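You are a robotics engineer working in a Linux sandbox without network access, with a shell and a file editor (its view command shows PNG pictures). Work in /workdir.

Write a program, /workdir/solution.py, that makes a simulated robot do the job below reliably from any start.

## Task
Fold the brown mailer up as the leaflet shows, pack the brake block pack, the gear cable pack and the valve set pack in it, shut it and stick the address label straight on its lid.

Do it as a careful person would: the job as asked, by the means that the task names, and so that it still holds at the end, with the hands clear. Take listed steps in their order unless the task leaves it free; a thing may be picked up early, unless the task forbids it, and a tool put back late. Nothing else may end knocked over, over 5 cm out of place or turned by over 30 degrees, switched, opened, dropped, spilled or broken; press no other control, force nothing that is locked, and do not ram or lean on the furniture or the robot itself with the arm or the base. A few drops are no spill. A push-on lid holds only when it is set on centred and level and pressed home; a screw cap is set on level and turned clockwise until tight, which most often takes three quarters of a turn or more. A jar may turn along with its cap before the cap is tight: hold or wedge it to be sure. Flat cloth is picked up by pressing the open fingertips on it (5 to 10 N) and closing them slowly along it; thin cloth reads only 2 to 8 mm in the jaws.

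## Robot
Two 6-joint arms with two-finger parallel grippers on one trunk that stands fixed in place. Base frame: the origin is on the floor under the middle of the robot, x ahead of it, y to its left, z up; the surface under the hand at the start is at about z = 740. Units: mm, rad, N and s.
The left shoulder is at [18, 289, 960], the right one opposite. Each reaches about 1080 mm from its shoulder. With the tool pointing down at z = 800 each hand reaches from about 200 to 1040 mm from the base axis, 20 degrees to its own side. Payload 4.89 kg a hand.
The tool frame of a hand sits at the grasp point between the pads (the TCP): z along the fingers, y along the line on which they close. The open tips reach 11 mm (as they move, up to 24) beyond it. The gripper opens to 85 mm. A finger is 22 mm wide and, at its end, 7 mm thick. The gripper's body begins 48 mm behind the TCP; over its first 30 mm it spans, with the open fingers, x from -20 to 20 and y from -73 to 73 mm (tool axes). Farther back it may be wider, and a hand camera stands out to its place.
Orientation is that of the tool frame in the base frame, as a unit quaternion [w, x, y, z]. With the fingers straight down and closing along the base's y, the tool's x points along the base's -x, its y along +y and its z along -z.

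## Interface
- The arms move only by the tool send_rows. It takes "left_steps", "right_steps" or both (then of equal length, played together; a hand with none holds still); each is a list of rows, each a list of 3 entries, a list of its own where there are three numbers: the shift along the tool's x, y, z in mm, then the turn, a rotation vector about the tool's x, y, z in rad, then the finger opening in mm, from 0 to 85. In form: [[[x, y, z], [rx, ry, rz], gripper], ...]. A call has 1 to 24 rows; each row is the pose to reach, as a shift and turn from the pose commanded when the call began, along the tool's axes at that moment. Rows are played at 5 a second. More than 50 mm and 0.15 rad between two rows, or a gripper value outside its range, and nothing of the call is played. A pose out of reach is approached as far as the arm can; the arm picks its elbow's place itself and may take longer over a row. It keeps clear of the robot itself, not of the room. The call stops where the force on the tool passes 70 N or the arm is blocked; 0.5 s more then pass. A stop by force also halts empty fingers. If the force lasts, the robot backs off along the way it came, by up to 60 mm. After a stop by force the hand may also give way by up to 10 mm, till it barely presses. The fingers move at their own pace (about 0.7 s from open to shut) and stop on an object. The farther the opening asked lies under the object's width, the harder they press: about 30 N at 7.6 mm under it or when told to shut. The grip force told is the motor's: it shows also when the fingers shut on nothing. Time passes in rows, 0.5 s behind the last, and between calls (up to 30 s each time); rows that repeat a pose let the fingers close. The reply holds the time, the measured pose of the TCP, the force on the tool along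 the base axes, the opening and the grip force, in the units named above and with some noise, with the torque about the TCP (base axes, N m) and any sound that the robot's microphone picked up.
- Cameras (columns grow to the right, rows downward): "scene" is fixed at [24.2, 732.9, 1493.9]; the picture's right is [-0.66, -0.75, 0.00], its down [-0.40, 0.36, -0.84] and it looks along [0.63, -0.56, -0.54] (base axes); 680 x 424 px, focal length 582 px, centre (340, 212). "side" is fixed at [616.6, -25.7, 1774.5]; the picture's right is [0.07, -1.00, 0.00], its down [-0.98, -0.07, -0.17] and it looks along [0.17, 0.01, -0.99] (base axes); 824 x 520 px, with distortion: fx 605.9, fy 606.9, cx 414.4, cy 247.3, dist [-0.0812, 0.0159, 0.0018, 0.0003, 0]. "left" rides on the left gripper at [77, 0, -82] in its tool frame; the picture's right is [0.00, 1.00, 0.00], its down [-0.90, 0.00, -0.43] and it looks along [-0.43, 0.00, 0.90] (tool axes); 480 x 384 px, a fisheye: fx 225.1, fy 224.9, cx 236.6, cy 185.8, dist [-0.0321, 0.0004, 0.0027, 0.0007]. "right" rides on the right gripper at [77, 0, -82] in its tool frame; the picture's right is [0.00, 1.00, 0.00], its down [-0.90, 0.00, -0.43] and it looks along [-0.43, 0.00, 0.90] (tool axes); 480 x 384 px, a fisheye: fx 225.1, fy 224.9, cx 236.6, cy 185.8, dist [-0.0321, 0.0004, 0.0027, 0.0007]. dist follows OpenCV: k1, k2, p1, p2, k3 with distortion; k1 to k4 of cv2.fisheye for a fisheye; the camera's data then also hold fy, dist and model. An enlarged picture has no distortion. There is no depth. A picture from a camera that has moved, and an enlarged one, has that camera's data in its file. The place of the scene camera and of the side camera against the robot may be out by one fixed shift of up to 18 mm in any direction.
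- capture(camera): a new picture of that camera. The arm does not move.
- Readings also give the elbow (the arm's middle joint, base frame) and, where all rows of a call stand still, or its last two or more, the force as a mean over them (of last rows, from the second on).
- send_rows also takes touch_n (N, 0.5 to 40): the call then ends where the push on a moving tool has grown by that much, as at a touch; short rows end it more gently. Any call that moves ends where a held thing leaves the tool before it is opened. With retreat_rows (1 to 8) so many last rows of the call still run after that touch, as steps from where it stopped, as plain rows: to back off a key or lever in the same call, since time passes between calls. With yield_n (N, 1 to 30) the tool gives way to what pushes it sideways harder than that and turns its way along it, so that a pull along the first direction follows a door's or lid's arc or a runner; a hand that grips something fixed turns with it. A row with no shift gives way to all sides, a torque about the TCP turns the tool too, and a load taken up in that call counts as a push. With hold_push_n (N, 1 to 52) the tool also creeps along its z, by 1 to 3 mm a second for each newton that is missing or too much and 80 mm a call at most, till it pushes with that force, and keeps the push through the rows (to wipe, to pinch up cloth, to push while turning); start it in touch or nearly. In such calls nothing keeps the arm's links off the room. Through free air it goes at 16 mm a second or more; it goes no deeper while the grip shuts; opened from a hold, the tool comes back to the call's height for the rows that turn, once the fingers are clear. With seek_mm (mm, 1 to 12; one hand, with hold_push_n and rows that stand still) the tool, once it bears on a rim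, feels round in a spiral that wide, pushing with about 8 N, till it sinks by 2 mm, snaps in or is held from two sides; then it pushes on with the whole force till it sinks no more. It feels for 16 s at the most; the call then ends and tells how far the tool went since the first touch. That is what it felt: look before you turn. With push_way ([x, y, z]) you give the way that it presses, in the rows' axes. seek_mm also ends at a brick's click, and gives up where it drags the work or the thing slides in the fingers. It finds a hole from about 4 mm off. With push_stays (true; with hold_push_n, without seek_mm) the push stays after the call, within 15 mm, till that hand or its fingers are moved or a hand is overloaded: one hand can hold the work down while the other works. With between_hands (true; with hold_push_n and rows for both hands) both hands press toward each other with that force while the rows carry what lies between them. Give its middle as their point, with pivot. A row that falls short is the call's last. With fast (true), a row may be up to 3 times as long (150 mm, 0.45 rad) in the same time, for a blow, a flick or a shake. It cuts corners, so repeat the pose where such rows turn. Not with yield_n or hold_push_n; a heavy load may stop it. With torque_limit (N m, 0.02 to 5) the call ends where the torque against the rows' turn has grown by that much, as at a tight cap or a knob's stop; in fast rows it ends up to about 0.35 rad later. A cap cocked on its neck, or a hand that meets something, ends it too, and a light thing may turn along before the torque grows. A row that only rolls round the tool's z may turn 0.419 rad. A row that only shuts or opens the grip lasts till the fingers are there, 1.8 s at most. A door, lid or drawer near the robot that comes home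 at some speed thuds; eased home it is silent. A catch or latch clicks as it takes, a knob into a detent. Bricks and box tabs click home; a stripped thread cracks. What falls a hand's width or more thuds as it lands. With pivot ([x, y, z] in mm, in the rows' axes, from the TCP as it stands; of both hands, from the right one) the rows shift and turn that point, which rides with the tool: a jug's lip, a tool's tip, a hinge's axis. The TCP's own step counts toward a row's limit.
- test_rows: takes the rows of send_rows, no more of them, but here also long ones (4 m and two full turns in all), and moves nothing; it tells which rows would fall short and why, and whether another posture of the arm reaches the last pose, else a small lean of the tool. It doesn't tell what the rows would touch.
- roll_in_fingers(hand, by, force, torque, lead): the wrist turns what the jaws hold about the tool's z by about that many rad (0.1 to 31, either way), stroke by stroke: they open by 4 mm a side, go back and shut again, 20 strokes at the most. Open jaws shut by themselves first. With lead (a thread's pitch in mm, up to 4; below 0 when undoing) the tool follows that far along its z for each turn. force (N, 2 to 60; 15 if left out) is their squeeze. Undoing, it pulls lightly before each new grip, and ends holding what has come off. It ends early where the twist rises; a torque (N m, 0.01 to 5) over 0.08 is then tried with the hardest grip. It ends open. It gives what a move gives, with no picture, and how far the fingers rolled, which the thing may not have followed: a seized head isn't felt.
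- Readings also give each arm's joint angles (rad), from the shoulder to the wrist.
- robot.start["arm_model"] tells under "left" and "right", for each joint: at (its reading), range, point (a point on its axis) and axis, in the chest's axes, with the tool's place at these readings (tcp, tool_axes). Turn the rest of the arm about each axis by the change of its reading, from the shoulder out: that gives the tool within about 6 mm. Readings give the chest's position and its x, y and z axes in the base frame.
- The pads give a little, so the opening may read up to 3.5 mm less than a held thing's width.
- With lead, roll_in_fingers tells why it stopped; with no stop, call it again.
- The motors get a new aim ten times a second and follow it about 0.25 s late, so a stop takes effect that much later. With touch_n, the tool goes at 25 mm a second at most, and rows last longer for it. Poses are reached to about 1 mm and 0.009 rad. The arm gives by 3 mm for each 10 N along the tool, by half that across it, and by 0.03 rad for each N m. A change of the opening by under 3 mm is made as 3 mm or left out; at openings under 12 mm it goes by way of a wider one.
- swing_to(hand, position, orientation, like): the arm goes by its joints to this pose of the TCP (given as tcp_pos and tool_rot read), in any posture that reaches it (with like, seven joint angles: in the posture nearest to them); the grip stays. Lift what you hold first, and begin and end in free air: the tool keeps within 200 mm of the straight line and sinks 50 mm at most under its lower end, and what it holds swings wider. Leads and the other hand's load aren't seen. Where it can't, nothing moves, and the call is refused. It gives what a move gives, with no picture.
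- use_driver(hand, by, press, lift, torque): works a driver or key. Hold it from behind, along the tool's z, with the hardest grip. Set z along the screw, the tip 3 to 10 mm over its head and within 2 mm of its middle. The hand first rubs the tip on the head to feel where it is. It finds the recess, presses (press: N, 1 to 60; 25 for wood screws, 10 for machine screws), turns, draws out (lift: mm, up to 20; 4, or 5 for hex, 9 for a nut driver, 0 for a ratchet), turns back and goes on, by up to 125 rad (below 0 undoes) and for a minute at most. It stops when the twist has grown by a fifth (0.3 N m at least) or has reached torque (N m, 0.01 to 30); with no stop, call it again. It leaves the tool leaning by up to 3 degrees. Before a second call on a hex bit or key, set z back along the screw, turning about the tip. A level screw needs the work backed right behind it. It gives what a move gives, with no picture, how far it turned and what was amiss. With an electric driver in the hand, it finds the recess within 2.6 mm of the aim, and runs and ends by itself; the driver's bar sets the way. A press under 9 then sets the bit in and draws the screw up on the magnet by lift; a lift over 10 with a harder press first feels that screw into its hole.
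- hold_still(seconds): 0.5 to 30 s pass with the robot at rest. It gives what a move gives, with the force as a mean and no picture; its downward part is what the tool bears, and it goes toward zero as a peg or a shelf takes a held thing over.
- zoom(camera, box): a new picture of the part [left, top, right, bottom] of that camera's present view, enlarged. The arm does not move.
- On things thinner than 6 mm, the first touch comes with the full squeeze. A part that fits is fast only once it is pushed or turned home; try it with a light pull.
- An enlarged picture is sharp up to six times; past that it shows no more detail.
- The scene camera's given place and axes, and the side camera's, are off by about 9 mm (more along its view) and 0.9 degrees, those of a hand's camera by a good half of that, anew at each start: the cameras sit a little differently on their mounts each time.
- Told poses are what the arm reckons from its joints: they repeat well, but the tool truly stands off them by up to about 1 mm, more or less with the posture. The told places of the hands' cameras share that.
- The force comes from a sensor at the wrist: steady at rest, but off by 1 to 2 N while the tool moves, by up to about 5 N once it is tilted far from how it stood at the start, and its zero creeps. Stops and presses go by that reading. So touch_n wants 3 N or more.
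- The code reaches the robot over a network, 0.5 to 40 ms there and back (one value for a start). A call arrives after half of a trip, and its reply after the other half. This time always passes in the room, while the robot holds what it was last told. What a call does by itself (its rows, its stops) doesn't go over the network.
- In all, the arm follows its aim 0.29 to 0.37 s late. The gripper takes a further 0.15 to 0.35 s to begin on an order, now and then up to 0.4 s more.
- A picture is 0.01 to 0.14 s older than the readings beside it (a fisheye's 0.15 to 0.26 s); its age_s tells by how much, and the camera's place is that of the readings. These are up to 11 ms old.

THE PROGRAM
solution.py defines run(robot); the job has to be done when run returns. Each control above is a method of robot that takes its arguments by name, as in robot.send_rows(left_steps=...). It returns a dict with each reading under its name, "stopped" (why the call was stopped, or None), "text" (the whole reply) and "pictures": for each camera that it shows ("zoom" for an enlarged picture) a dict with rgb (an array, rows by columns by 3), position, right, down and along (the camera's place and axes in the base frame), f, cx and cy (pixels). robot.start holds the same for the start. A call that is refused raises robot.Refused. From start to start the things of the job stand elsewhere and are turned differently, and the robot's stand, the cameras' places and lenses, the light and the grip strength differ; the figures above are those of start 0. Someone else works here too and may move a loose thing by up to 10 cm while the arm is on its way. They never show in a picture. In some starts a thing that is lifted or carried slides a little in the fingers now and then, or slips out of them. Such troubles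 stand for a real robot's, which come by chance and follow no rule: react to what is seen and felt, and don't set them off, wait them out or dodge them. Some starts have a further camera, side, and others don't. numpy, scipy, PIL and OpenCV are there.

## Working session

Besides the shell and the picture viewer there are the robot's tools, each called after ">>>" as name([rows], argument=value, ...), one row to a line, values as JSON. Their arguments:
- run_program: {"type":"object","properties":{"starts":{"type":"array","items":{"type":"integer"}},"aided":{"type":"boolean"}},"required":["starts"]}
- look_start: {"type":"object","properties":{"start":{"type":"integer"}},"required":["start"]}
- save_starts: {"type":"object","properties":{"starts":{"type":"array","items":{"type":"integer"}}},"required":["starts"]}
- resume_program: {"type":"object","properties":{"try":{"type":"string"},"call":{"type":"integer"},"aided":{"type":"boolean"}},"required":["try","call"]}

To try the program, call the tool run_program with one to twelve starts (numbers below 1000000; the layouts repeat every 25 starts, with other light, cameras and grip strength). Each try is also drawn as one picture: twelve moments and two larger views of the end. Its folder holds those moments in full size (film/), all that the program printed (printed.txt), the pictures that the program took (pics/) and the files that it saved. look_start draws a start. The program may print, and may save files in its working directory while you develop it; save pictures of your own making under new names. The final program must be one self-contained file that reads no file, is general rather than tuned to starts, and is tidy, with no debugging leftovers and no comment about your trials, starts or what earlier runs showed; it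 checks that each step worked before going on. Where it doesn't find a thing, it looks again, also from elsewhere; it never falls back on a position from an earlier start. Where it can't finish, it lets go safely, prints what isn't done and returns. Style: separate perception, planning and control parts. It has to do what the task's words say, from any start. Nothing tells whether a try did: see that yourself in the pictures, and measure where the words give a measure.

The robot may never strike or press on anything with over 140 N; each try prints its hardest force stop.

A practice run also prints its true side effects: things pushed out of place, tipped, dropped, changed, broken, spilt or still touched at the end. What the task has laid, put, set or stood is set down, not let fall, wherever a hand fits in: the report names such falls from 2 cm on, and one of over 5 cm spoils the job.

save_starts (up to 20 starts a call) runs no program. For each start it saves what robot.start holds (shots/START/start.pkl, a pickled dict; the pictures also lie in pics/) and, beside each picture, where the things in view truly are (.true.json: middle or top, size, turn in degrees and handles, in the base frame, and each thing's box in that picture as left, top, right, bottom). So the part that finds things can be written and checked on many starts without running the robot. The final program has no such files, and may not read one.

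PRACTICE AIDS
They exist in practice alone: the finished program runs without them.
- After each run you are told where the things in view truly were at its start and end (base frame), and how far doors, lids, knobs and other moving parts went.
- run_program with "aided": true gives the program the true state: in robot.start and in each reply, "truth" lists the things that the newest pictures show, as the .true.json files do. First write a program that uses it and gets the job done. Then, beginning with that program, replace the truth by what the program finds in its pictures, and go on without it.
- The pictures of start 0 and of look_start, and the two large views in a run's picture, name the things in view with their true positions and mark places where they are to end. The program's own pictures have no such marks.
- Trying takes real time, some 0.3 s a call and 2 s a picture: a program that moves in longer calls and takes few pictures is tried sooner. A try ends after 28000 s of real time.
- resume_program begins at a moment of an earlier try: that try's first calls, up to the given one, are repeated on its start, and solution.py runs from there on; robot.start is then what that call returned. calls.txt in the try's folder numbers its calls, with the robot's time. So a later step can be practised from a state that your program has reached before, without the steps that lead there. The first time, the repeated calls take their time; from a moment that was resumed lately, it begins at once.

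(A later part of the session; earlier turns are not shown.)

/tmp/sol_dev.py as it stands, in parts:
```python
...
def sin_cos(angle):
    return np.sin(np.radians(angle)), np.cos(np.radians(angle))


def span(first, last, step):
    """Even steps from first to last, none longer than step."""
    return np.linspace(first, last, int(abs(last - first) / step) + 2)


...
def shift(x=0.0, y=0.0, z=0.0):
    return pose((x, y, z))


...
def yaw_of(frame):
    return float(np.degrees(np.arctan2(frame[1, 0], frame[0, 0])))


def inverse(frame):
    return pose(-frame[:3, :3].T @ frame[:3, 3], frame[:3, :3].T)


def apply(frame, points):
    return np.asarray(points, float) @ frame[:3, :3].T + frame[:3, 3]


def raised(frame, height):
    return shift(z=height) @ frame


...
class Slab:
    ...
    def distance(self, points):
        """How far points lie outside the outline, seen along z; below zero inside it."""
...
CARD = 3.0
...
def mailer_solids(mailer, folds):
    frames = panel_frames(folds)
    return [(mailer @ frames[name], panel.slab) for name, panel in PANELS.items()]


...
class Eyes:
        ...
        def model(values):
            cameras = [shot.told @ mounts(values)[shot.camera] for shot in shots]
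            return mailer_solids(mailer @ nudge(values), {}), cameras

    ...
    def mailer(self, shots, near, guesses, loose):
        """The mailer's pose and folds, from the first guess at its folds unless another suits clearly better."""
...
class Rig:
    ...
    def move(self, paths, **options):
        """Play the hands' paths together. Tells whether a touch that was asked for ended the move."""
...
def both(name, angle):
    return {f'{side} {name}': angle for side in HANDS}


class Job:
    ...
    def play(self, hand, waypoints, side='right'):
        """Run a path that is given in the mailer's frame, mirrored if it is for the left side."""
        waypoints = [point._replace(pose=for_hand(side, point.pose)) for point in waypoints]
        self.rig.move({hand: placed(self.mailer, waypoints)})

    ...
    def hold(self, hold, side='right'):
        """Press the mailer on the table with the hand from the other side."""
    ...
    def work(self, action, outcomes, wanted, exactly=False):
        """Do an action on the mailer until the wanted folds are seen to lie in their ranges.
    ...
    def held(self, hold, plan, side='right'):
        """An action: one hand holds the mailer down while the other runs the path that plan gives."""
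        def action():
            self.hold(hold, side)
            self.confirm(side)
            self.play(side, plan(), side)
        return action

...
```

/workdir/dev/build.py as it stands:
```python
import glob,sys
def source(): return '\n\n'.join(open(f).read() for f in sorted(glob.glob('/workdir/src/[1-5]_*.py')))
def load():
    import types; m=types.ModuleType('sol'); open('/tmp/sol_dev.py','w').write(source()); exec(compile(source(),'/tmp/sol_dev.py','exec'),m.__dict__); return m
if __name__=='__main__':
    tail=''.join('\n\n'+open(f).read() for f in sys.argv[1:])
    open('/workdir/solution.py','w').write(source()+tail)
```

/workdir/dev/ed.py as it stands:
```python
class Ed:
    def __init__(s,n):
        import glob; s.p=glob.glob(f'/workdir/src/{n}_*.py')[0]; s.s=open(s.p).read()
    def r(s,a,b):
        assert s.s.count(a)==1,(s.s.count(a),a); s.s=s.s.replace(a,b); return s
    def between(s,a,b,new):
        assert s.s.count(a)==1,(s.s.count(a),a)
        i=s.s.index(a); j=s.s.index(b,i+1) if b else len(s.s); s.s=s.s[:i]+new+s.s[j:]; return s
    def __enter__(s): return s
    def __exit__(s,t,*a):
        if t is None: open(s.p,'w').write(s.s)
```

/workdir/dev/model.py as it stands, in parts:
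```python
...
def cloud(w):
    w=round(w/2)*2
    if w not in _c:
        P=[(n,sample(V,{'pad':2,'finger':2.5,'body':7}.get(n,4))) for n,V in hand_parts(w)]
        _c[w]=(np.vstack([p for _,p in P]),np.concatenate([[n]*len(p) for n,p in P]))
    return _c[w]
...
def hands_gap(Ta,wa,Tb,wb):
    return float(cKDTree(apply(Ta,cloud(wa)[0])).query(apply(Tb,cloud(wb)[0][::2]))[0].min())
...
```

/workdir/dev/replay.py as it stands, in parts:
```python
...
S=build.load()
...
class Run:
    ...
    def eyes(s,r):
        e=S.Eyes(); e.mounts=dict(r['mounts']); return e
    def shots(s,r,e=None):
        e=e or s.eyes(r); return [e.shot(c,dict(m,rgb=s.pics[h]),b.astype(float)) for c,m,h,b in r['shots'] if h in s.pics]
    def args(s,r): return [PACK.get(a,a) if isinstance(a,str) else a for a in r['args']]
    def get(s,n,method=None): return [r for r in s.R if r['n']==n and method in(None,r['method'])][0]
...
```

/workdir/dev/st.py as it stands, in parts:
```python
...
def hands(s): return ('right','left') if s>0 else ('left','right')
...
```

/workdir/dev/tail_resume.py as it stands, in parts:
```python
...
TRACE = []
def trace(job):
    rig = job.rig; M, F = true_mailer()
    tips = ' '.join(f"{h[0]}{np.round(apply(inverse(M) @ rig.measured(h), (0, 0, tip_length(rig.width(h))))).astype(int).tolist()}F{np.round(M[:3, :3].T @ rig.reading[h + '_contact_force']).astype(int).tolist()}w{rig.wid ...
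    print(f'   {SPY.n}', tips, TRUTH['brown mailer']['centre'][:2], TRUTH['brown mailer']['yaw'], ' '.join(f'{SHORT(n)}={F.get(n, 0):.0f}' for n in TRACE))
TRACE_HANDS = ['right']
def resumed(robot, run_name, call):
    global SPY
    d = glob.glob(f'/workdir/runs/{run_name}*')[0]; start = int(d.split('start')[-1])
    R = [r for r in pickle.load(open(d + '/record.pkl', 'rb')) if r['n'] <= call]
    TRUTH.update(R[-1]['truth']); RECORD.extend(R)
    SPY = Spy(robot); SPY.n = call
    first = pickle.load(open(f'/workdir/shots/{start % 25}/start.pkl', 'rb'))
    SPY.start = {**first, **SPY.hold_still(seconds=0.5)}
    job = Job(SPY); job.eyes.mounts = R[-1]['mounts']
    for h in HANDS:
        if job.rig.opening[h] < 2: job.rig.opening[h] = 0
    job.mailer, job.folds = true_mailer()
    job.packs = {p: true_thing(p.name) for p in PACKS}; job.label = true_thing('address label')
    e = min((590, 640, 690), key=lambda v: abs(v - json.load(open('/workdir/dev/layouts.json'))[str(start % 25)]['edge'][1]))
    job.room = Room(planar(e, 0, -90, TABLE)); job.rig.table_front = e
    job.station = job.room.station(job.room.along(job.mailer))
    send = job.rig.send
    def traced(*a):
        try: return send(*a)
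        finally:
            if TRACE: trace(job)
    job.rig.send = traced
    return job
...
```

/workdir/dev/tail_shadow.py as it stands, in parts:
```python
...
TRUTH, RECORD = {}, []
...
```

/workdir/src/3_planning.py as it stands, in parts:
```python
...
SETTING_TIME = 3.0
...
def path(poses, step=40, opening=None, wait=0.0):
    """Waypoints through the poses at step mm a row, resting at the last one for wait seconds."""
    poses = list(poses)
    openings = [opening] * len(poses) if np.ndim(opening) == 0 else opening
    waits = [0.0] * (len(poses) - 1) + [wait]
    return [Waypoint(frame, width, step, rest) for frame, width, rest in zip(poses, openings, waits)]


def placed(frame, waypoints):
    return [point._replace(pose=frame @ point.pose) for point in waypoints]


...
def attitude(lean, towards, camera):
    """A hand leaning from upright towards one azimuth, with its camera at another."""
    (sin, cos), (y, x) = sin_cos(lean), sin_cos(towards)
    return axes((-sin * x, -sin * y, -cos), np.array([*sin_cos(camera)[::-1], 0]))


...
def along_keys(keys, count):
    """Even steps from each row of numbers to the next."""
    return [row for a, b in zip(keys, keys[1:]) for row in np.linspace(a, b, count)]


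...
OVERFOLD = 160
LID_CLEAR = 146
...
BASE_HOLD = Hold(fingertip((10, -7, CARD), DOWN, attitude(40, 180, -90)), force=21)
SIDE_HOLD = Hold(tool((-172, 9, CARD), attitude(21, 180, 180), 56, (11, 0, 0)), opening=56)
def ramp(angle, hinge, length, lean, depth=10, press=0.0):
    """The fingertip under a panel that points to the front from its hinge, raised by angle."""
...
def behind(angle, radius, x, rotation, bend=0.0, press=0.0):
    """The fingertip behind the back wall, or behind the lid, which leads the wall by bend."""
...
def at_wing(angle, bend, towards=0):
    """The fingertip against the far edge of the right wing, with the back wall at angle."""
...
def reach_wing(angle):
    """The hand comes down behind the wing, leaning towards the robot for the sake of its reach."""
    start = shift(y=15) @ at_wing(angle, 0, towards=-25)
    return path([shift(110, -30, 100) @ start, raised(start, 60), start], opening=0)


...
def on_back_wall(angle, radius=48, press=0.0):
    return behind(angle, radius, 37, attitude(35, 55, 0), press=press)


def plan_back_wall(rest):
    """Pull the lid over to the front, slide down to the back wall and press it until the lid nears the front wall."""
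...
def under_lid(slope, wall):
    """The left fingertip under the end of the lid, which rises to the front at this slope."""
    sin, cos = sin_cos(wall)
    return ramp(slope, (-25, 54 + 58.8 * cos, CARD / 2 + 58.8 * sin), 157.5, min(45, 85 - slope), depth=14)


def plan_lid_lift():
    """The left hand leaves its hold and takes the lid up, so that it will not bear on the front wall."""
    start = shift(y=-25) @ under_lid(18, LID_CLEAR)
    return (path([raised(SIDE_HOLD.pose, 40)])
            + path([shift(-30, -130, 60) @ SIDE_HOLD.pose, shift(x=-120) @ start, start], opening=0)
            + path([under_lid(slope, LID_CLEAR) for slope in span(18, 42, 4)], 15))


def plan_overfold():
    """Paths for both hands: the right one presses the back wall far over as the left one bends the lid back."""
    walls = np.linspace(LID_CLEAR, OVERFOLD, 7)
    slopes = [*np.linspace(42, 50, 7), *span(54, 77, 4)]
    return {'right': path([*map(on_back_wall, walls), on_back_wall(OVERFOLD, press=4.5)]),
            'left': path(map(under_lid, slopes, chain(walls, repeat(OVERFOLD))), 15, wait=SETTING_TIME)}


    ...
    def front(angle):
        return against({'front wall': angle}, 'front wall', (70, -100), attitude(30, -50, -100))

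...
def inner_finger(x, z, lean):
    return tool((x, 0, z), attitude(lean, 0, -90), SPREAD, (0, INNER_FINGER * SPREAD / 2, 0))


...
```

>>> resume_program(try="071_start9", call=213, aided=true)

```text
start 9: the program ran to its end; ended at 517 s after 22 calls; force stops 0; side effects: order box is still touched; picture: runs/073_start9/film.png
truly, at the start (base frame, mm): brown mailer middle [823.0, -62.0, 741.0], turned 43.0 degrees; brake block pack middle [675.0, -411.0, 749.0], turned 109.0 degrees; brown mailer inside top [820.0, -59.0, 743.0], turned 43.0 degrees; gear cable pack middle [856.0, -453.0, 748.0], turned 120.0 degrees; valve set pack middle [779.0, -285.0, 748.0], turned 165.0 degrees; address label middle [783.0, 275.0, 800.0], turned -90.0 degrees; brown mailer tuck flap middle [657.0, 117.0, 741.0], turned to -0.0 degrees (shut 90.0, open 0.0); brown mailer left inner wall middle [685.0, -190.0, 741.0], turned to 0.0 degrees (shut 90.0, open 0.0); brown mailer left lid wing middle [634.0, -11.0, 741.0], turned to 0.0 degrees (shut 90.0, open 0.0); brown mailer lid middle [711.0, 59.0, 741.0], turned to -0.0 degrees (shut 90.0, open 0.0); brown mailer left front ear middle [795.0, -200.0, 741.0], turned to -0.0 degrees (shut 90.0, open 0.0); brown mailer left wall top middle [709.0, -168.0, 741.0], turned to 0.0 degrees (shut 90.0, open 0.0); brown mailer left outer wall middle [733.0, -146.0, 741.0], turned to -0.0 degrees (shut 90.0, open 0.0); brown mailer right lid wing middle [786.0, 130.0, 741.0], turned to 0.0 degrees (shut 90.0, open 0.0); label stand middle [815.0, 275.0, 770.0], turned -90.0 degrees; brown mailer back wall middle [766.0, -1.0, 741.0], turned to -0.0 degrees (shut 90.0, open 0.0)
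truly, at the end (base frame, mm): brown mailer middle [622.0, -74.0, 741.0], turned -90.0 degrees; brake block pack middle [675.0, -411.0, 749.0], turned 109.0 degrees; brown mailer inside top [626.0, -74.0, 743.0], turned -90.0 degrees; gear cable pack middle [856.0, -453.0, 748.0], turned 120.0 degrees; valve set pack middle [775.0, -295.0, 748.0], turned 177.0 degrees; address label middle [783.0, 275.0, 800.0], turned -90.0 degrees; brown mailer left front ear middle [593.0, 17.0, 769.0], turned to 87.2 degrees (shut 90.0, open 0.0); brown mailer left back ear middle [654.0, 18.0, 770.0], turned to 83.8 degrees (shut 90.0, open 0.0); brown mailer front wall middle [568.0, -73.0, 771.0], turned to 91.1 degrees (shut 90.0, open 0.0); brown mailer back wall middle [677.0, -74.0, 771.0], turned to 88.0 degrees (shut 90.0, open 0.0); brown mailer right wall top middle [621.0, -164.0, 801.0], turned to 88.0 degrees (shut 90.0, open 0.0); brown mailer right lid wing middle [695.0, -178.0, 850.0], turned to 1.2 degrees (shut 90.0, open 0.0); brown mailer left outer wall middle [623.0, 49.0, 742.0], turned to 0.1 degrees (shut 90.0, open 0.0); brown mailer right inner wall middle [621.0, -160.0, 772.0], turned to 91.3 degrees (shut 90.0, open 0.0); brown mailer right outer wall middle [621.0, -167.0, 771.0], turned to 89.5 degrees (shut 90.0, open 0.0); brown mailer right back ear middle [652.0, -164.0, 770.0], turned to 89.5 degrees (shut 90.0, open 0.0)
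truly, parts that move: brown mailer tuck flap turns from 90 (shut) to 0 (open) degrees: -0 at the start, -1.2 to -0 on the way, -1.2 at the end; brown mailer left inner wall turns from 90 (shut) to 0 (open) degrees: 0 at the start, 0 to 0.4 on the way, 0.4 at the end; brown mailer left lid wing turns from 90 (shut) to 0 (open) degrees: 0 at the start, 0 to 0.1 on the way, 0.1 at the end; brown mailer lid turns from 90 (shut) to 0 (open) degrees: -0 at the start, -18.8 to -0 on the way, -18.8 at the end; brown mailer left front ear turns from 90 (shut) to 0 (open) degrees: -0 at the start, -0 to 87.3 on the way, 87.2 at the end; brown mailer left wall top turns from 90 (shut) to 0 (open) degrees: 0 at the start, -0.4 to 0 on the way, -0.4 at the end; brown mailer left outer wall turns from 90 (shut) to 0 (open) degrees: -0 at the start, -0 to 0.1 on the way, 0.1 at the end; brown mailer right lid wing turns from 90 (shut) to 0 (open) degrees: 0 at the start, 0 to 1.2 on the way, 1.2 at the end
   210 r[111,1,89]F[2,-1,1]w44 [621.0, -71.0] -90.0 row=90 rwt=8 riw=7 rfe=87 rbe=90
   211 r[102,0,79]F[2,-1,3]w44 [621.0, -71.0] -90.0 row=90 rwt=24 riw=13 rfe=90 rbe=90
   212 r[93,1,71]F[2,-1,2]w44 [621.0, -71.0] -90.0 row=90 rwt=50 riw=13 rfe=90 rbe=90
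   213 r[89,0,61]F[1,1,5]w44 [621.0, -71.0] -90.0 row=90 rwt=69 riw=17 rfe=90 rbe=90
   214 r[89,0,50]F[1,0,3]w44 [621.0, -71.0] -90.0 row=90 rwt=80 riw=34 rfe=90 rbe=90
   215 r[89,1,47]F[0,0,3]w44 [621.0, -71.0] -90.0 row=90 rwt=86 riw=33 rfe=90 rbe=90
   216 r[89,1,47]F[0,-1,2]w44 [621.0, -71.0] -90.0 row=90 rwt=87 riw=32 rfe=90 rbe=90
   217 r[89,1,47]F[0,-1,2]w44 [621.0, -71.0] -90.0 row=90 rwt=87 riw=32 rfe=90 rbe=90
   218 r[87,0,39]F[0,0,3]w44 [621.0, -71.0] -90.0 row=89 rwt=98 riw=32 rfe=90 rbe=89
   219 r[87,0,22]F[0,0,2]w44 [622.0, -71.0] -90.0 row=89 rwt=98 riw=53 rfe=89 rbe=89
   220 r[91,-1,15]F[-3,0,0]w44 [622.0, -71.0] -90.0 row=89 rwt=98 riw=62 rfe=89 rbe=89
   221 r[96,-1,18]F[-8,0,-2]w45 [622.0, -73.0] -90.0 row=89 rwt=88 riw=76 rfe=89 rbe=89
   222 r[104,-1,21]F[-8,-1,-4]w45 [622.0, -74.0] -90.0 row=90 rwt=70 riw=106 rfe=90 rbe=90
   223 r[108,-1,22]F[-12,-1,1]w46 [622.0, -74.0] -90.0 row=90 rwt=71 riw=109 rfe=90 rbe=90
   224 r[109,-1,17]F[-11,-1,8]w46 [622.0, -74.0] -90.0 row=90 rwt=80 riw=100 rfe=90 rbe=90
   225 r[90,-1,45]F[0,-1,0]w44 [622.0, -74.0] -90.0 row=90 rwt=81 riw=98 rfe=90 rbe=90
   226 r[91,-1,75]F[0,0,0]w44 [622.0, -74.0] -90.0 row=90 rwt=81 riw=98 rfe=90 rbe=90
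   227 r[84,0,110]F[0,0,-1]w0 [622.0, -74.0] -90.0 row=90 rwt=88 riw=91 rfe=90 rbe=90
 click, click
```

```bash
cd /workdir; cat > /tmp/e.py <<'E'
import sys; sys.path.insert(0,'/workdir/dev')
from ed import Ed
with Ed(3) as e:
    e.r("path([inner_finger(68, 50, 10)], 2, wait=SETTING_TIME)","path([inner_finger(68, 50, 10), inner_finger(67, 38, 8)], 2, wait=SETTING_TIME)")
    e.r("down = ((67, 45, 9), (66, 30, 4), (66, 11, -5))","down = ((66, 30, 4), (66, 11, -5))")
E
python3 /tmp/e.py; sed -n 172,187p runs/070_start12/calls.txt | tr '\n' ';'; cat > /tmp/t.py <<'E'
def run(robot):
    job=resumed(robot,'070_start12',178)
    job.rig.opening['left']=56
    r=RECORD[-1]; sys.path.insert(0,'/workdir/dev')
    job.mailer=MAILER
    TRACE[:]=['back wall','lid','right back ear','base']; TRACE_HANDS[:]=['right','left']
    W=plan_back_wall(40)
    job.play('right',W[:20]); job.rig.ROWS_A_CALL=8
    job.play('right',W[20:]); job.rig.ROWS_A_CALL=4
    job.play('left', plan_lid_lift())
E
python3 - <<'E'
import sys; sys.path.insert(0,'/workdir/dev')
from replay import *
run=Run('070_start12'); r=run.get(178); e=run.eyes(r); M,F=e.mailer(run.shots(r,e),*run.args(r)); print(F['back wall'],M[:2,3],S.yaw_of(M))
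s=open('/tmp/t.py').read().replace('MAILER','np.array(%s)'%M.tolist()).replace('(40)','(%f)'%F['back wall']).replace("r=RECORD[-1]; sys.path.insert(0,'/workdir/dev')","pass")
open('/tmp/t.py','w').write(s)
E
python3 dev/build.py dev/tail_shadow.py dev/tail_resume.py /tmp/t.py
```

```text
172 322.5 s capture;173 326.3 s send_rows;174 330.1 s send_rows;175 331.4 s send_rows;176 333.2 s send_rows;177 334.2 s hold_still;178 334.2 s capture;179 339.9 s send_rows;180 345.4 s send_rows;181 349.3 s send_rows;182 351.1 s send_rows;183 356.6 s send_rows;184 358.3 s send_rows;185 364.7 s send_rows;186 366.4 s send_rows;187 370.1 s send_rows;40.14856745601508 [728.18 -40.9 ] -87.91417975866099
```

>>> resume_program(try="070_start12", call=178, aided=true)

```text
start 12: the program ran to its end; ended at 364 s after 15 calls; force stops 0; side effects: order box back is still touched; picture: runs/074_start12/film.png
truly, at the start (base frame, mm): brown mailer middle [869.0, 8.0, 741.0], turned 67.0 degrees; brake block pack middle [756.0, -323.0, 749.0], turned -103.0 degrees; brown mailer inside top [865.0, 9.0, 743.0], turned 67.0 degrees; gear cable pack middle [922.0, -305.0, 748.0], turned 122.0 degrees; valve set pack middle [1005.0, -124.0, 748.0], turned 116.0 degrees; address label middle [781.0, 348.0, 800.0], turned -98.0 degrees; brown mailer tuck flap middle [645.0, 105.0, 741.0], turned to -0.0 degrees (shut 90.0, open 0.0); brown mailer right lid wing middle [758.0, 169.0, 741.0], turned to 0.0 degrees (shut 90.0, open 0.0); brown mailer lid middle [717.0, 73.0, 741.0], turned to -0.0 degrees (shut 90.0, open 0.0); label stand middle [812.0, 344.0, 770.0], turned -98.0 degrees; brown mailer right back ear middle [839.0, 145.0, 741.0], turned to 0.0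 degrees (shut 90.0, open 0.0); brown mailer back wall middle [792.0, 41.0, 741.0], turned to -0.0 degrees (shut 90.0, open 0.0); brown mailer left lid wing middle [675.0, -21.0, 741.0], turned to 0.0 degrees (shut 90.0, open 0.0); brown mailer left inner wall middle [794.0, -165.0, 741.0], turned to 0.0 degrees (shut 90.0, open 0.0); brown mailer left wall top middle [807.0, -135.0, 741.0], turned to 0.0 degrees (shut 90.0, open 0.0); brown mailer left back ear middle [748.0, -64.0, 741.0], turned to 0.0 degrees (shut 90.0, open 0.0)
truly, at the end (base frame, mm): brown mailer middle [726.0, -41.0, 741.0], turned -88.0 degrees; brake block pack middle [773.0, -400.0, 749.0], turned -103.0 degrees; brown mailer inside top [730.0, -40.0, 743.0], turned -88.0 degrees; gear cable pack middle [898.0, -335.0, 748.0], turned 164.0 degrees; valve set pack middle [994.0, -287.0, 748.0], turned 116.0 degrees; address label middle [781.0, 348.0, 800.0], turned -98.0 degrees; brown mailer tuck flap middle [633.0, -44.0, 860.0], turned to 0.1 degrees (shut 90.0, open 0.0); brown mailer back wall middle [758.0, -40.0, 760.0], turned to 140.4 degrees (shut 90.0, open 0.0); brown mailer right back ear middle [765.0, -153.0, 762.0], turned to -9.0 degrees (shut 90.0, open 0.0); brown mailer lid middle [694.0, -42.0, 812.0], turned to 1.2 degrees (shut 90.0, open 0.0); brown mailer right lid wing middle [697.0, -145.0, 811.0], turned to 1.5 degrees (shut 90.0, open 0.0); brown mailer right outer wall middle [731.0, -164.0, 742.0], turned to 0.2 degrees (shut 90.0, open 0.0); brown mailer front wall middle [673.0, -43.0, 771.0], turned to 90.8 degrees (shut 90.0, open 0.0); brown mailer right front ear middle [661.0, -151.0, 770.0], turned to -40.1 degrees (shut 90.0, open 0.0); brown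 mailer right wall top middle [732.0, -196.0, 742.0], turned to 0.1 degrees (shut 90.0, open 0.0); brown mailer left lid wing middle [690.0, 62.0, 812.0], turned to 0.1 degrees (shut 90.0, open 0.0)
truly, parts that move: brown mailer tuck flap turns from 90 (shut) to 0 (open) degrees: -0 at the start, -0 to 0.2 on the way, 0.1 at the end; brown mailer right lid wing turns from 90 (shut) to 0 (open) degrees: 0 at the start, 0 to 4.2 on the way, 1.5 at the end; brown mailer lid turns from 90 (shut) to 0 (open) degrees: -0 at the start, -0 to 7.6 on the way, 1.2 at the end; brown mailer right back ear turns from 90 (shut) to 0 (open) degrees: 0 at the start, -9 to 0.3 on the way, -9 at the end; brown mailer back wall turns from 90 (shut) to 0 (open) degrees: -0 at the start, -0.1 to 140.5 on the way, 140.4 at the end; brown mailer left lid wing turns from 90 (shut) to 0 (open) degrees: 0 at the start, 0 to 0.5 on the way, 0.1 at the end; brown mailer left inner wall turns from 90 (shut) to 0 (open) degrees: 0 at the start, 0 to 0.9 on the way, 0.6 at the end; brown mailer left wall top turns from 90 (shut) to 0 (open) degrees: 0 at the start, -0.8 to 0.4 on the way, -0.7 at the end
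   180 r[98,165,99]F[-1,0,0]w0 l[-161,8,7]F[1,-3,19]w58 [728.0, -40.0] -88.0 bw=40 lid=1 rbe=0 base=0
   181 r[98,29,133]F[0,1,1]w0 l[-161,8,7]F[1,-3,19]w58 [728.0, -40.0] -88.0 bw=40 lid=6 rbe=0 base=0
   182 r[92,-20,105]F[-1,0,2]w0 l[-161,8,7]F[1,-3,20]w58 [728.0, -40.0] -88.0 bw=40 lid=6 rbe=0 base=0
   183 r[46,3,69]F[-3,0,2]w0 l[-161,8,7]F[1,-3,19]w58 [728.0, -40.0] -88.0 bw=130 lid=4 rbe=0 base=0
   184 r[38,23,39]F[-4,0,4]w0 l[-161,8,7]F[1,-3,19]w58 [728.0, -40.0] -88.0 bw=136 lid=2 rbe=-1 base=0
   185 r[38,21,36]F[-4,4,8]w0 l[-161,8,7]F[1,-3,19]w58 [728.0, -40.0] -88.0 bw=139 lid=2 rbe=-5 base=0
   186 r[37,21,35]F[-4,1,7]w0 l[-175,-55,45]F[1,0,0]w28 [727.0, -41.0] -88.0 bw=140 lid=1 rbe=-8 base=0
   187 r[37,20,35]F[-3,0,7]w0 l[-180,-128,54]F[1,-1,0]w0 [727.0, -41.0] -88.0 bw=140 lid=1 rbe=-9 base=0
   188 r[37,20,35]F[-4,0,7]w0 l[-165,-140,55]F[1,0,1]w0 [727.0, -41.0] -88.0 bw=140 lid=1 rbe=-9 base=0
   189 r[37,20,35]F[-4,0,7]w0 l[-152,-155,55]F[2,1,1]w0 [727.0, -41.0] -88.0 bw=140 lid=1 rbe=-9 base=0
   190 r[37,20,35]F[-4,0,7]w0 l[-104,-167,55]F[2,0,1]w0 [727.0, -41.0] -88.0 bw=140 lid=1 rbe=-9 base=0
   191 r[37,20,35]F[-4,0,7]w0 l[-24,-142,55]F[2,0,1]w0 [727.0, -41.0] -88.0 bw=140 lid=1 rbe=-9 base=0
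   192 r[37,20,35]F[-4,0,7]w0 l[-24,-127,89]F[2,0,1]w0 [727.0, -41.0] -88.0 bw=140 lid=1 rbe=-9 base=0
   193 r[37,21,35]F[-4,0,7]w0 l[-24,-109,111]F[2,0,1]w0 [726.0, -41.0] -88.0 bw=140 lid=1 rbe=-9 base=0
```

```bash
cd /workdir; python3 - <<'E'
s=open('/tmp/t.py').read()
s=s[:s.index("    W=plan_back_wall")].replace("job.rig.opening['left']=56","pass")+'''    trace(job); job.rig.ROWS_A_CALL=2
    job.rig.aim['right']=job.rig.commanded['right']=job.mailer@on_back_wall(LID_CLEAR)
    P=plan_overfold()
    job.rig.move({hand: placed(job.mailer, [w._replace(wait=0) for w in waypoints]) for hand, waypoints in P.items()})
'''
open('/tmp/t.py','w').write(s)
E
python3 dev/build.py dev/tail_shadow.py dev/tail_resume.py /tmp/t.py; ls runs/070_start12/film
```

```text
00_0s.png
01_26s.png
02_44s.png
03_73s.png
04_90s.png
05_114s.png
06_137s.png
07_180s.png
08_219s.png
09_277s.png
10_330s.png
11_404s.png
```

>>> resume_program(try="070_start12", call=184, aided=true)

```text
start 12: the program ran to its end; ended at 367 s after 8 calls; force stops 0; side effects: order box back is still touched; order box flap is still touched; picture: runs/075_start12/film.png
truly, at the start (base frame, mm): brown mailer middle [869.0, 8.0, 741.0], turned 67.0 degrees; brake block pack middle [756.0, -323.0, 749.0], turned -103.0 degrees; brown mailer inside top [865.0, 9.0, 743.0], turned 67.0 degrees; gear cable pack middle [922.0, -305.0, 748.0], turned 122.0 degrees; valve set pack middle [1005.0, -124.0, 748.0], turned 116.0 degrees; address label middle [781.0, 348.0, 800.0], turned -98.0 degrees; brown mailer tuck flap middle [645.0, 105.0, 741.0], turned to -0.0 degrees (shut 90.0, open 0.0); brown mailer right lid wing middle [758.0, 169.0, 741.0], turned to 0.0 degrees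 (shut 90.0, open 0.0); brown mailer lid middle [717.0, 73.0, 741.0], turned to -0.0 degrees (shut 90.0, open 0.0); label stand middle [812.0, 344.0, 770.0], turned -98.0 degrees; brown mailer right back ear middle [839.0, 145.0, 741.0], turned to 0.0 degrees (shut 90.0, open 0.0); brown mailer back wall middle [792.0, 41.0, 741.0], turned to -0.0 degrees (shut 90.0, open 0.0); brown mailer left lid wing middle [675.0, -21.0, 741.0], turned to 0.0 degrees (shut 90.0, open 0.0); brown mailer left inner wall middle [794.0, -165.0, 741.0], turned to 0.0 degrees (shut 90.0, open 0.0); brown mailer left wall top middle [807.0, -135.0, 741.0], turned to 0.0 degrees (shut 90.0, open 0.0); brown mailer left back ear middle [748.0, -64.0, 741.0], turned to 0.0 degrees (shut 90.0, open 0.0)
truly, at the end (base frame, mm): brown mailer middle [724.0, -41.0, 741.0], turned -88.0 degrees; brake block pack middle [773.0, -400.0, 749.0], turned -103.0 degrees; brown mailer inside top [728.0, -41.0, 743.0], turned -88.0 degrees; gear cable pack middle [898.0, -335.0, 748.0], turned 164.0 degrees; valve set pack middle [994.0, -287.0, 748.0], turned 116.0 degrees; address label middle [781.0, 348.0, 800.0], turned -98.0 degrees; brown mailer tuck flap middle [695.0, -42.0, 898.0], turned to -4.6 degrees (shut 90.0, open 0.0); brown mailer back wall middle [752.0, -40.0, 757.0], turned to 149.4 degrees (shut 90.0, open 0.0); brown mailer lid middle [713.0, -41.0, 822.0], turned to -44.1 degrees (shut 90.0, open 0.0); brown mailer right back ear middle [763.0, -150.0, 766.0], turned to -31.2 degrees (shut 90.0, open 0.0); brown mailer right lid wing middle [716.0, -145.0, 822.0], turned to 1.4 degrees (shut 90.0, open 0.0); brown mailer front wall middle [670.0, -42.0, 771.0], turned to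 90.8 degrees (shut 90.0, open 0.0); brown mailer right outer wall middle [728.0, -164.0, 742.0], turned to 0.2 degrees (shut 90.0, open 0.0); brown mailer right front ear middle [658.0, -151.0, 770.0], turned to -40.1 degrees (shut 90.0, open 0.0); brown mailer right wall top middle [729.0, -197.0, 742.0], turned to 0.1 degrees (shut 90.0, open 0.0); brown mailer left lid wing middle [710.0, 62.0, 823.0], turned to 0.1 degrees (shut 90.0, open 0.0)
truly, parts that move: brown mailer tuck flap turns from 90 (shut) to 0 (open) degrees: -0 at the start, -4.8 to 0.1 on the way, -4.6 at the end; brown mailer right lid wing turns from 90 (shut) to 0 (open) degrees: 0 at the start, 0 to 2.4 on the way, 1.4 at the end; brown mailer lid turns from 90 (shut) to 0 (open) degrees: -0 at the start, -44.1 to 5.5 on the way, -44.1 at the end; brown mailer right back ear turns from 90 (shut) to 0 (open) degrees: 0 at the start, -31.2 to 0.3 on the way, -31.2 at the end; brown mailer back wall turns from 90 (shut) to 0 (open) degrees: -0 at the start, -0 to 149.4 on the way, 149.4 at the end; brown mailer left lid wing turns from 90 (shut) to 0 (open) degrees: 0 at the start, 0 to 0.1 on the way, 0.1 at the end; brown mailer left inner wall turns from 90 (shut) to 0 (open) degrees: 0 at the start, 0 to 0.9 on the way, 0.6 at the end; brown mailer left wall top turns from 90 (shut) to 0 (open) degrees: 0 at the start, -0.8 to 0 on the way, -0.7 at the end
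   179 r[37,21,34]F[-4,0,7]w0 l[-25,-108,120]F[2,0,1]w0 [725.0, -41.0] -88.0 bw=141 lid=-1 rbe=-10 base=0
   180 r[37,21,34]F[-5,1,9]w0 l[-25,-107,121]F[2,0,1]w0 [725.0, -41.0] -88.0 bw=141 lid=-2 rbe=-10 base=0
   181 r[37,20,33]F[-4,3,14]w0 l[-25,-104,123]F[1,0,0]w0 [724.0, -41.0] -88.0 bw=143 lid=-6 rbe=-13 base=0
   182 r[37,19,32]F[-3,4,17]w0 l[-25,-102,123]F[3,-1,1]w0 [724.0, -41.0] -88.0 bw=144 lid=-9 rbe=-17 base=0
   183 r[37,18,30]F[-4,7,25]w0 l[-25,-93,130]F[2,-1,0]w0 [724.0, -41.0] -88.0 bw=147 lid=-16 rbe=-22 base=0
   184 r[37,18,29]F[-4,5,23]w0 l[-25,-78,142]F[2,-2,-1]w0 [724.0, -41.0] -88.0 bw=148 lid=-26 rbe=-26 base=0
   185 r[37,17,29]F[-4,3,21]w0 l[-25,-61,152]F[1,-1,-1]w0 [724.0, -41.0] -88.0 bw=149 lid=-35 rbe=-29 base=0
   186 r[37,17,28]F[-4,4,22]w0 l[-25,-43,159]F[0,-3,0]w0 [724.0, -41.0] -88.0 bw=149 lid=-44 rbe=-31 base=0
```

```bash
cd /workdir; cat > dev/t7.py <<'E'
import sys; sys.path.insert(0,'/workdir/dev')
import build,numpy as np,model; S=build.load()
def gap(T,F,names):
    P,N=model.cloud(0); P=S.apply(T,P); out={}
    for (Fm,sl),n in zip(S.mailer_solids(np.eye(4),F),S.PANELS):
        if n not in names: continue
        Q=S.apply(S.inverse(Fm),P); d=np.hypot(np.maximum(sl.distance(Q),0),np.maximum(np.abs(Q[:,2]-1.5)-1.5,0)); k=d.argmin()
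        if d[k]<15: out[n[-4:]+'/'+N[k]]=round(d[k])
    return out
for r in (48,44):
  for slope in (77,82,86,90):
    F={'front wall':90,'back wall':141,'lid':39-slope}; T=S.on_back_wall(141,r); L=S.under_lid(slope,141)
    print(r,slope,gap(T,F,('lid','right wing','tuck')),round(model.hands_gap(T,0,L,0)),gap(L,F,('lid','front wall','left front ear')),S.apply(L,(0,0,24)).round())
for a,r in ((146,48),(146,46),(153,44),(160,42),(160,48)): print(a,r,S.apply(S.on_back_wall(a,r),(0,0,24)).round(1))
E
OMP_NUM_THREADS=1 python3 dev/t7.py
```

```text
48 77 {'lid/pad': 4} 86 {} [-25. -38. 176.]
48 82 {'lid/pad': 3, 'tuck/knuckle': 11, 'wing/knuckle': 8} 82 {} [-25. -25. 180.]
48 86 {'lid/knuckle': 0, 'tuck/knuckle': 5, 'wing/knuckle': 4} 81 {} [-25. -15. 182.]
48 90 {'lid/knuckle': 0, 'tuck/knuckle': 0, 'wing/knuckle': 2} 78 {} [-25.  -5. 183.]
44 77 {'lid/finger': 7} 88 {} [-25. -38. 176.]
44 82 {'lid/finger': 7, 'tuck/knuckle': 15, 'wing/knuckle': 10} 85 {} [-25. -25. 180.]
44 86 {'lid/knuckle': 3, 'tuck/knuckle': 9, 'wing/knuckle': 5} 83 {} [-25. -15. 182.]
44 90 {'lid/knuckle': 0, 'tuck/knuckle': 3, 'wing/knuckle': 3} 82 {} [-25.  -5. 183.]
146 48 [37.  17.3 33. ]
146 46 [37.  19.  31.9]
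153 44 [37.  17.3 26.3]
160 42 [37.  16.7 21.7]
160 48 [37.  11.  23.8]
```

```bash
cd /workdir; cat > /tmp/e.py <<'E'
import sys; sys.path.insert(0,'/workdir/dev')
from ed import Ed
with Ed(3) as e:
    e.r("LID_CLEAR = 146","EARS_DOWN = 140")
    e.between('def on_back_wall(','    """Let the wall rise','''def on_back_wall(angle, radius, press=0.0):
    return behind(angle, radius, 37, attitude(35, 55, 0), press=press)


def plan_back_wall(rest):
    """Pull the lid over to the front and slide down to the back wall, which ends with its ears on the sides."""
    def slide(part):
        rotation = attitude(20 + 15 * part, 55 * part, 0)
        return behind(124 + 16 * part, 133 - 85 * part, 97 - 60 * min(1, 1.5 * part), rotation, 10 * (1 - part))

    low = rest - 8
    return (reach_wing(low) + path([at_wing(a, min(10, a - low)) for a in span(low, 124, 4)[1:]], 14)
            + path([*map(slide, np.linspace(0, 1, 14)), on_back_wall(EARS_DOWN, 44, press=3)], 10))


def under_lid(slope, wall=EARS_DOWN):
    """The left fingertip under the end of the lid, which rises to the front at this slope."""
    sin, cos = sin_cos(wall)
    return ramp(slope, (-25, 54 + 58.8 * cos, CARD / 2 + 58.8 * sin), 157.5, min(45, 85 - slope), depth=14)


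def plan_lid_recline():
    """The left hand leaves its hold and bends the lid back, clear of the front wall and, later, of the hands."""
    start, end = shift(y=-25) @ under_lid(24), shift(y=-35) @ under_lid(45)
    return (path([raised(SIDE_HOLD.pose, 40)])
            + path([shift(-30, -130, 60) @ SIDE_HOLD.pose, shift(x=-120) @ start, start], opening=0)
            + path(map(under_lid, span(24, 86, 4)), 15, wait=SETTING_TIME)
            + path([*map(under_lid, span(86, 45, 6)), end], 20) + path([shift(x=-170, z=20) @ end]))


def plan_back_overfold():
    """The fingertip goes nearly straight down, lest it squeeze the mailer out to the front."""
    keys = along_keys(((EARS_DOWN, 44, 3), (OVERFOLD, 40, 5)), 12)
    return path([on_back_wall(*key) for key in keys], wait=1.5 * SETTING_TIME)


def plan_back_release():
''')
    e.r("on_back_wall(155 - 65 * part, 48 - 20 * part)","on_back_wall(155 - 65 * part, 42 - 14 * part)")
with Ed(5) as e:
    e.between("            self.play('left', plan_lid_lift())","        self.work(self.held(BASE_HOLD","""            self.play('left', plan_lid_recline())
            self.hold(SIDE_HOLD)
            self.play('right', plan_back_overfold() + plan_back_release())

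""")
E
python3 /tmp/e.py; python3 - <<'E'
s=open('/tmp/t.py').read()
s=s[:s.index("    trace(job)")]+'''    job.rig.opening['left']=56
    job.play('right',plan_back_wall(40)); job.rig.ROWS_A_CALL=12
    job.play('left', plan_lid_recline()); job.hold(SIDE_HOLD); job.rig.ROWS_A_CALL=6; TRACE_HANDS[:]=['right']
    job.play('right', plan_back_overfold() + plan_back_release())
'''
open('/tmp/t.py','w').write(s)
E
python3 dev/build.py dev/tail_shadow.py dev/tail_resume.py /tmp/t.py
```

```text
(no output)
```

>>> resume_program(try="070_start12", call=178, aided=true)

```text
start 12: the program ran to its end; ended at 402 s after 27 calls; force stops 0; side effects: order box left inner is still touched; picture: runs/076_start12/film.png
truly, at the start (base frame, mm): brown mailer middle [869.0, 8.0, 741.0], turned 67.0 degrees; brake block pack middle [756.0, -323.0, 749.0], turned -103.0 degrees; brown mailer inside top [865.0, 9.0, 743.0], turned 67.0 degrees; gear cable pack middle [922.0, -305.0, 748.0], turned 122.0 degrees; valve set pack middle [1005.0, -124.0, 748.0], turned 116.0 degrees; address label middle [781.0, 348.0, 800.0], turned -98.0 degrees; brown mailer tuck flap middle [645.0, 105.0, 741.0], turned to -0.0 degrees (shut 90.0, open 0.0); brown mailer right lid wing middle [758.0, 169.0, 741.0], turned to 0.0 degrees (shut 90.0, open 0.0); brown mailer lid middle [717.0, 73.0, 741.0], turned to -0.0 degrees (shut 90.0, open 0.0); label stand middle [812.0, 344.0, 770.0], turned -98.0 degrees; brown mailer right back ear middle [839.0, 145.0, 741.0], turned to 0.0 degrees (shut 90.0, open 0.0); brown mailer back wall middle [792.0, 41.0, 741.0], turned to -0.0 degrees (shut 90.0, open 0.0); brown mailer left lid wing middle [675.0, -21.0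, 741.0], turned to 0.0 degrees (shut 90.0, open 0.0); brown mailer left inner wall middle [794.0, -165.0, 741.0], turned to 0.0 degrees (shut 90.0, open 0.0); brown mailer left wall top middle [807.0, -135.0, 741.0], turned to 0.0 degrees (shut 90.0, open 0.0); brown mailer left back ear middle [748.0, -64.0, 741.0], turned to 0.0 degrees (shut 90.0, open 0.0)
truly, at the end (base frame, mm): brown mailer middle [724.0, -41.0, 742.0], turned -88.0 degrees; brake block pack middle [773.0, -400.0, 749.0], turned -103.0 degrees; brown mailer inside top [728.0, -41.0, 743.0], turned -88.0 degrees; gear cable pack middle [898.0, -335.0, 748.0], turned 164.0 degrees; valve set pack middle [994.0, -287.0, 748.0], turned 116.0 degrees; address label middle [781.0, 348.0, 800.0], turned -98.0 degrees; brown mailer left wall top middle [720.0, 115.0, 741.0], turned to -0.6 degrees (shut 90.0, open 0.0); brown mailer left inner wall middle [719.0, 147.0, 741.0], turned to 0.7 degrees (shut 90.0, open 0.0); brown mailer left outer wall middle [721.0, 82.0, 742.0], turned to -0.1 degrees (shut 90.0, open 0.0); brown mailer left back ear middle [784.0, 73.0, 769.0], turned to -17.2 degrees (shut 90.0, open 0.0); brown mailer left front ear middle [652.0, 65.0, 770.0], turned to -40.1 degrees (shut 90.0, open 0.0); brown mailer left lid wing middle [797.0, 65.0, 850.0], turned to 0.1 degrees (shut 90.0, open 0.0); brown mailer back wall middle [780.0, -39.0, 771.0], turned to 86.5 degrees (shut 90.0, open 0.0); brown mailer front wall middle [671.0, -42.0, 771.0], turned to 90.8 degrees (shut 90.0, open 0.0); brown mailer lid middle [800.0, -39.0, 850.0], turned to -16.9 degrees (shut 90.0, open 0.0); brown mailer right lid wing middle [803.0, -142.0, 850.0], turned to 1.5 degrees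 (shut 90.0, open 0.0)
truly, parts that move: brown mailer tuck flap turns from 90 (shut) to 0 (open) degrees: -0 at the start, -4.8 to 0.1 on the way, -1.5 at the end; brown mailer right lid wing turns from 90 (shut) to 0 (open) degrees: 0 at the start, 0 to 3 on the way, 1.5 at the end; brown mailer lid turns from 90 (shut) to 0 (open) degrees: -0 at the start, -38.8 to 5.6 on the way, -16.9 at the end; brown mailer right back ear turns from 90 (shut) to 0 (open) degrees: 0 at the start, -36.9 to 0.3 on the way, -17.2 at the end; brown mailer back wall turns from 90 (shut) to 0 (open) degrees: -0 at the start, -0 to 150.7 on the way, 86.5 at the end; brown mailer left lid wing turns from 90 (shut) to 0 (open) degrees: 0 at the start, 0 to 0.1 on the way, 0.1 at the end; brown mailer left inner wall turns from 90 (shut) to 0 (open) degrees: 0 at the start, 0 to 0.9 on the way, 0.7 at the end; brown mailer left wall top turns from 90 (shut) to 0 (open) degrees: 0 at the start, -0.8 to 0 on the way, -0.6 at the end
   180 r[97,166,98]F[-1,0,0]w0 l[-161,8,7]F[1,-3,19]w58 [728.0, -40.0] -88.0 bw=40 lid=1 rbe=0 base=0
   181 r[84,-17,98]F[-1,0,2]w0 l[-161,8,7]F[1,-3,19]w58 [728.0, -40.0] -88.0 bw=40 lid=6 rbe=0 base=0
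   182 r[38,24,35]F[-3,0,9]w0 l[-161,8,7]F[2,-3,19]w57 [728.0, -40.0] -88.0 bw=138 lid=2 rbe=-3 base=0
   183 r[37,25,34]F[-4,0,6]w0 l[-165,-136,64]F[2,0,1]w0 [727.0, -41.0] -88.0 bw=139 lid=1 rbe=-6 base=0
   184 r[37,25,33]F[-4,-1,6]w0 l[-25,-133,75]F[2,0,1]w0 [727.0, -41.0] -88.0 bw=139 lid=1 rbe=-6 base=0
   185 r[37,27,36]F[-4,2,10]w0 l[-24,-51,161]F[1,-3,0]w0 [726.0, -41.0] -88.0 bw=135 lid=-22 rbe=-2 base=0
   186 r[37,27,35]F[-4,1,10]w0 l[-25,-13,173]F[0,-3,0]w0 [726.0, -41.0] -88.0 bw=135 lid=-39 rbe=-2 base=0
   187 r[38,26,34]F[-4,0,7]w0 l[-25,-67,152]F[1,0,1]w0 [726.0, -41.0] -88.0 bw=137 lid=-18 rbe=-3 base=0
   188 r[37,26,33]F[-3,-1,6]w0 l[-194,-137,143]F[2,0,0]w0 [726.0, -41.0] -88.0 bw=138 lid=-18 rbe=-5 base=0
   189 r[37,27,33]F[-4,-1,5]w0 l[-163,1,128]F[1,-1,0]w52 [725.0, -41.0] -88.0 bw=138 lid=-18 rbe=-5 base=0
   190 r[37,27,33]F[-4,-1,6]w0 l[-161,12,68]F[1,-1,0]w56 [725.0, -41.0] -88.0 bw=138 lid=-18 rbe=-5 base=0
   191 r[37,27,33]F[-4,-1,4]w0 l[-162,11,8]F[1,-1,1]w56 [725.0, -41.0] -88.0 bw=137 lid=-18 rbe=-4 base=0
   192 r[37,27,33]F[-3,0,5]w0 l[-162,13,7]F[2,-2,14]w58 [724.0, -41.0] -88.0 bw=137 lid=-18 rbe=-4 base=0
   193 r[37,27,33]F[-3,0,5]w0 l[-162,13,7]F[1,-3,21]w58 [724.0, -41.0] -88.0 bw=137 lid=-18 rbe=-4 base=0
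   194 r[37,25,30]F[-5,3,14]w0 [724.0, -41.0] -88.0 bw=142 lid=-18 rbe=-9 base=0
   195 r[37,23,27]F[-5,1,24]w0 [724.0, -41.0] -88.0 bw=146 lid=-18 rbe=-20 base=0
   196 r[37,22,26]F[-5,0,21]w0 [724.0, -41.0] -88.0 bw=149 lid=-18 rbe=-28 base=0
   197 r[38,22,25]F[-5,-1,20]w0 [724.0, -41.0] -88.0 bw=150 lid=-18 rbe=-32 base=0
   198 r[37,22,25]F[-4,-1,19]w0 [724.0, -41.0] -88.0 bw=151 lid=-18 rbe=-37 base=0
   199 r[37,27,29]F[-5,-1,3]w0 [724.0, -41.0] -88.0 bw=142 lid=-18 rbe=-20 base=0
   200 r[37,66,29]F[-3,-2,1]w0 [724.0, -41.0] -88.0 bw=101 lid=-17 rbe=-17 base=0
   201 r[90,93,30]F[-3,-2,1]w0 [724.0, -41.0] -88.0 bw=90 lid=-17 rbe=-17 base=0
   202 r[147,98,31]F[-4,-2,1]w0 [724.0, -41.0] -88.0 bw=90 lid=-17 rbe=-17 base=0
   203 r[211,59,94]F[-4,0,2]w0 [724.0, -41.0] -88.0 bw=90 lid=-17 rbe=-17 base=0
   204 r[224,5,151]F[-2,-1,1]w0 [724.0, -41.0] -88.0 bw=86 lid=-17 rbe=-17 base=0
   205 r[235,-31,190]F[-1,0,1]w0 [724.0, -41.0] -88.0 bw=86 lid=-17 rbe=-17 base=0
```

```bash
cd /workdir; cat > /tmp/e.py <<'E'
import sys; sys.path.insert(0,'/workdir/dev')
from ed import Ed
with Ed(3) as e:
    e.r("(OVERFOLD, 40, 5))","(OVERFOLD, 40, 7))")
    e.r('''# ---- The ears and the side walls
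''','''def plan_back_freeing():
    """Push the lid up, should the ears have jammed the wall folded over."""
    start = shift(y=-35) @ under_lid(45)
    return (path([shift(x=220, z=30) @ start, start], opening=0)
            + path(map(under_lid, span(45, 90, 4)), 15, wait=SETTING_TIME) + path([shift(220, -50) @ under_lid(90)]))


# ---- The ears and the side walls
''')
with Ed(5) as e:
    e.between("        self.work(press_over, ","    def fold_ears","""        self.work(press_over, [{'back wall': 89, 'lid': -18, **both('back ear', -25)}, {'back wall': 85, 'lid': 0},
                               {'back wall': EARS_DOWN, 'lid': -18}, {'back wall': 65}],
                  {'back wall': (76, 150), 'lid': (-35, -8)})
        self.work(self.held(SIDE_HOLD, plan_back_freeing), [{'back wall': 89}], {'back wall': (76, 108)})

""")
E
python3 /tmp/e.py; python3 dev/build.py dev/tail_shadow.py
```

```text
(no output)
```

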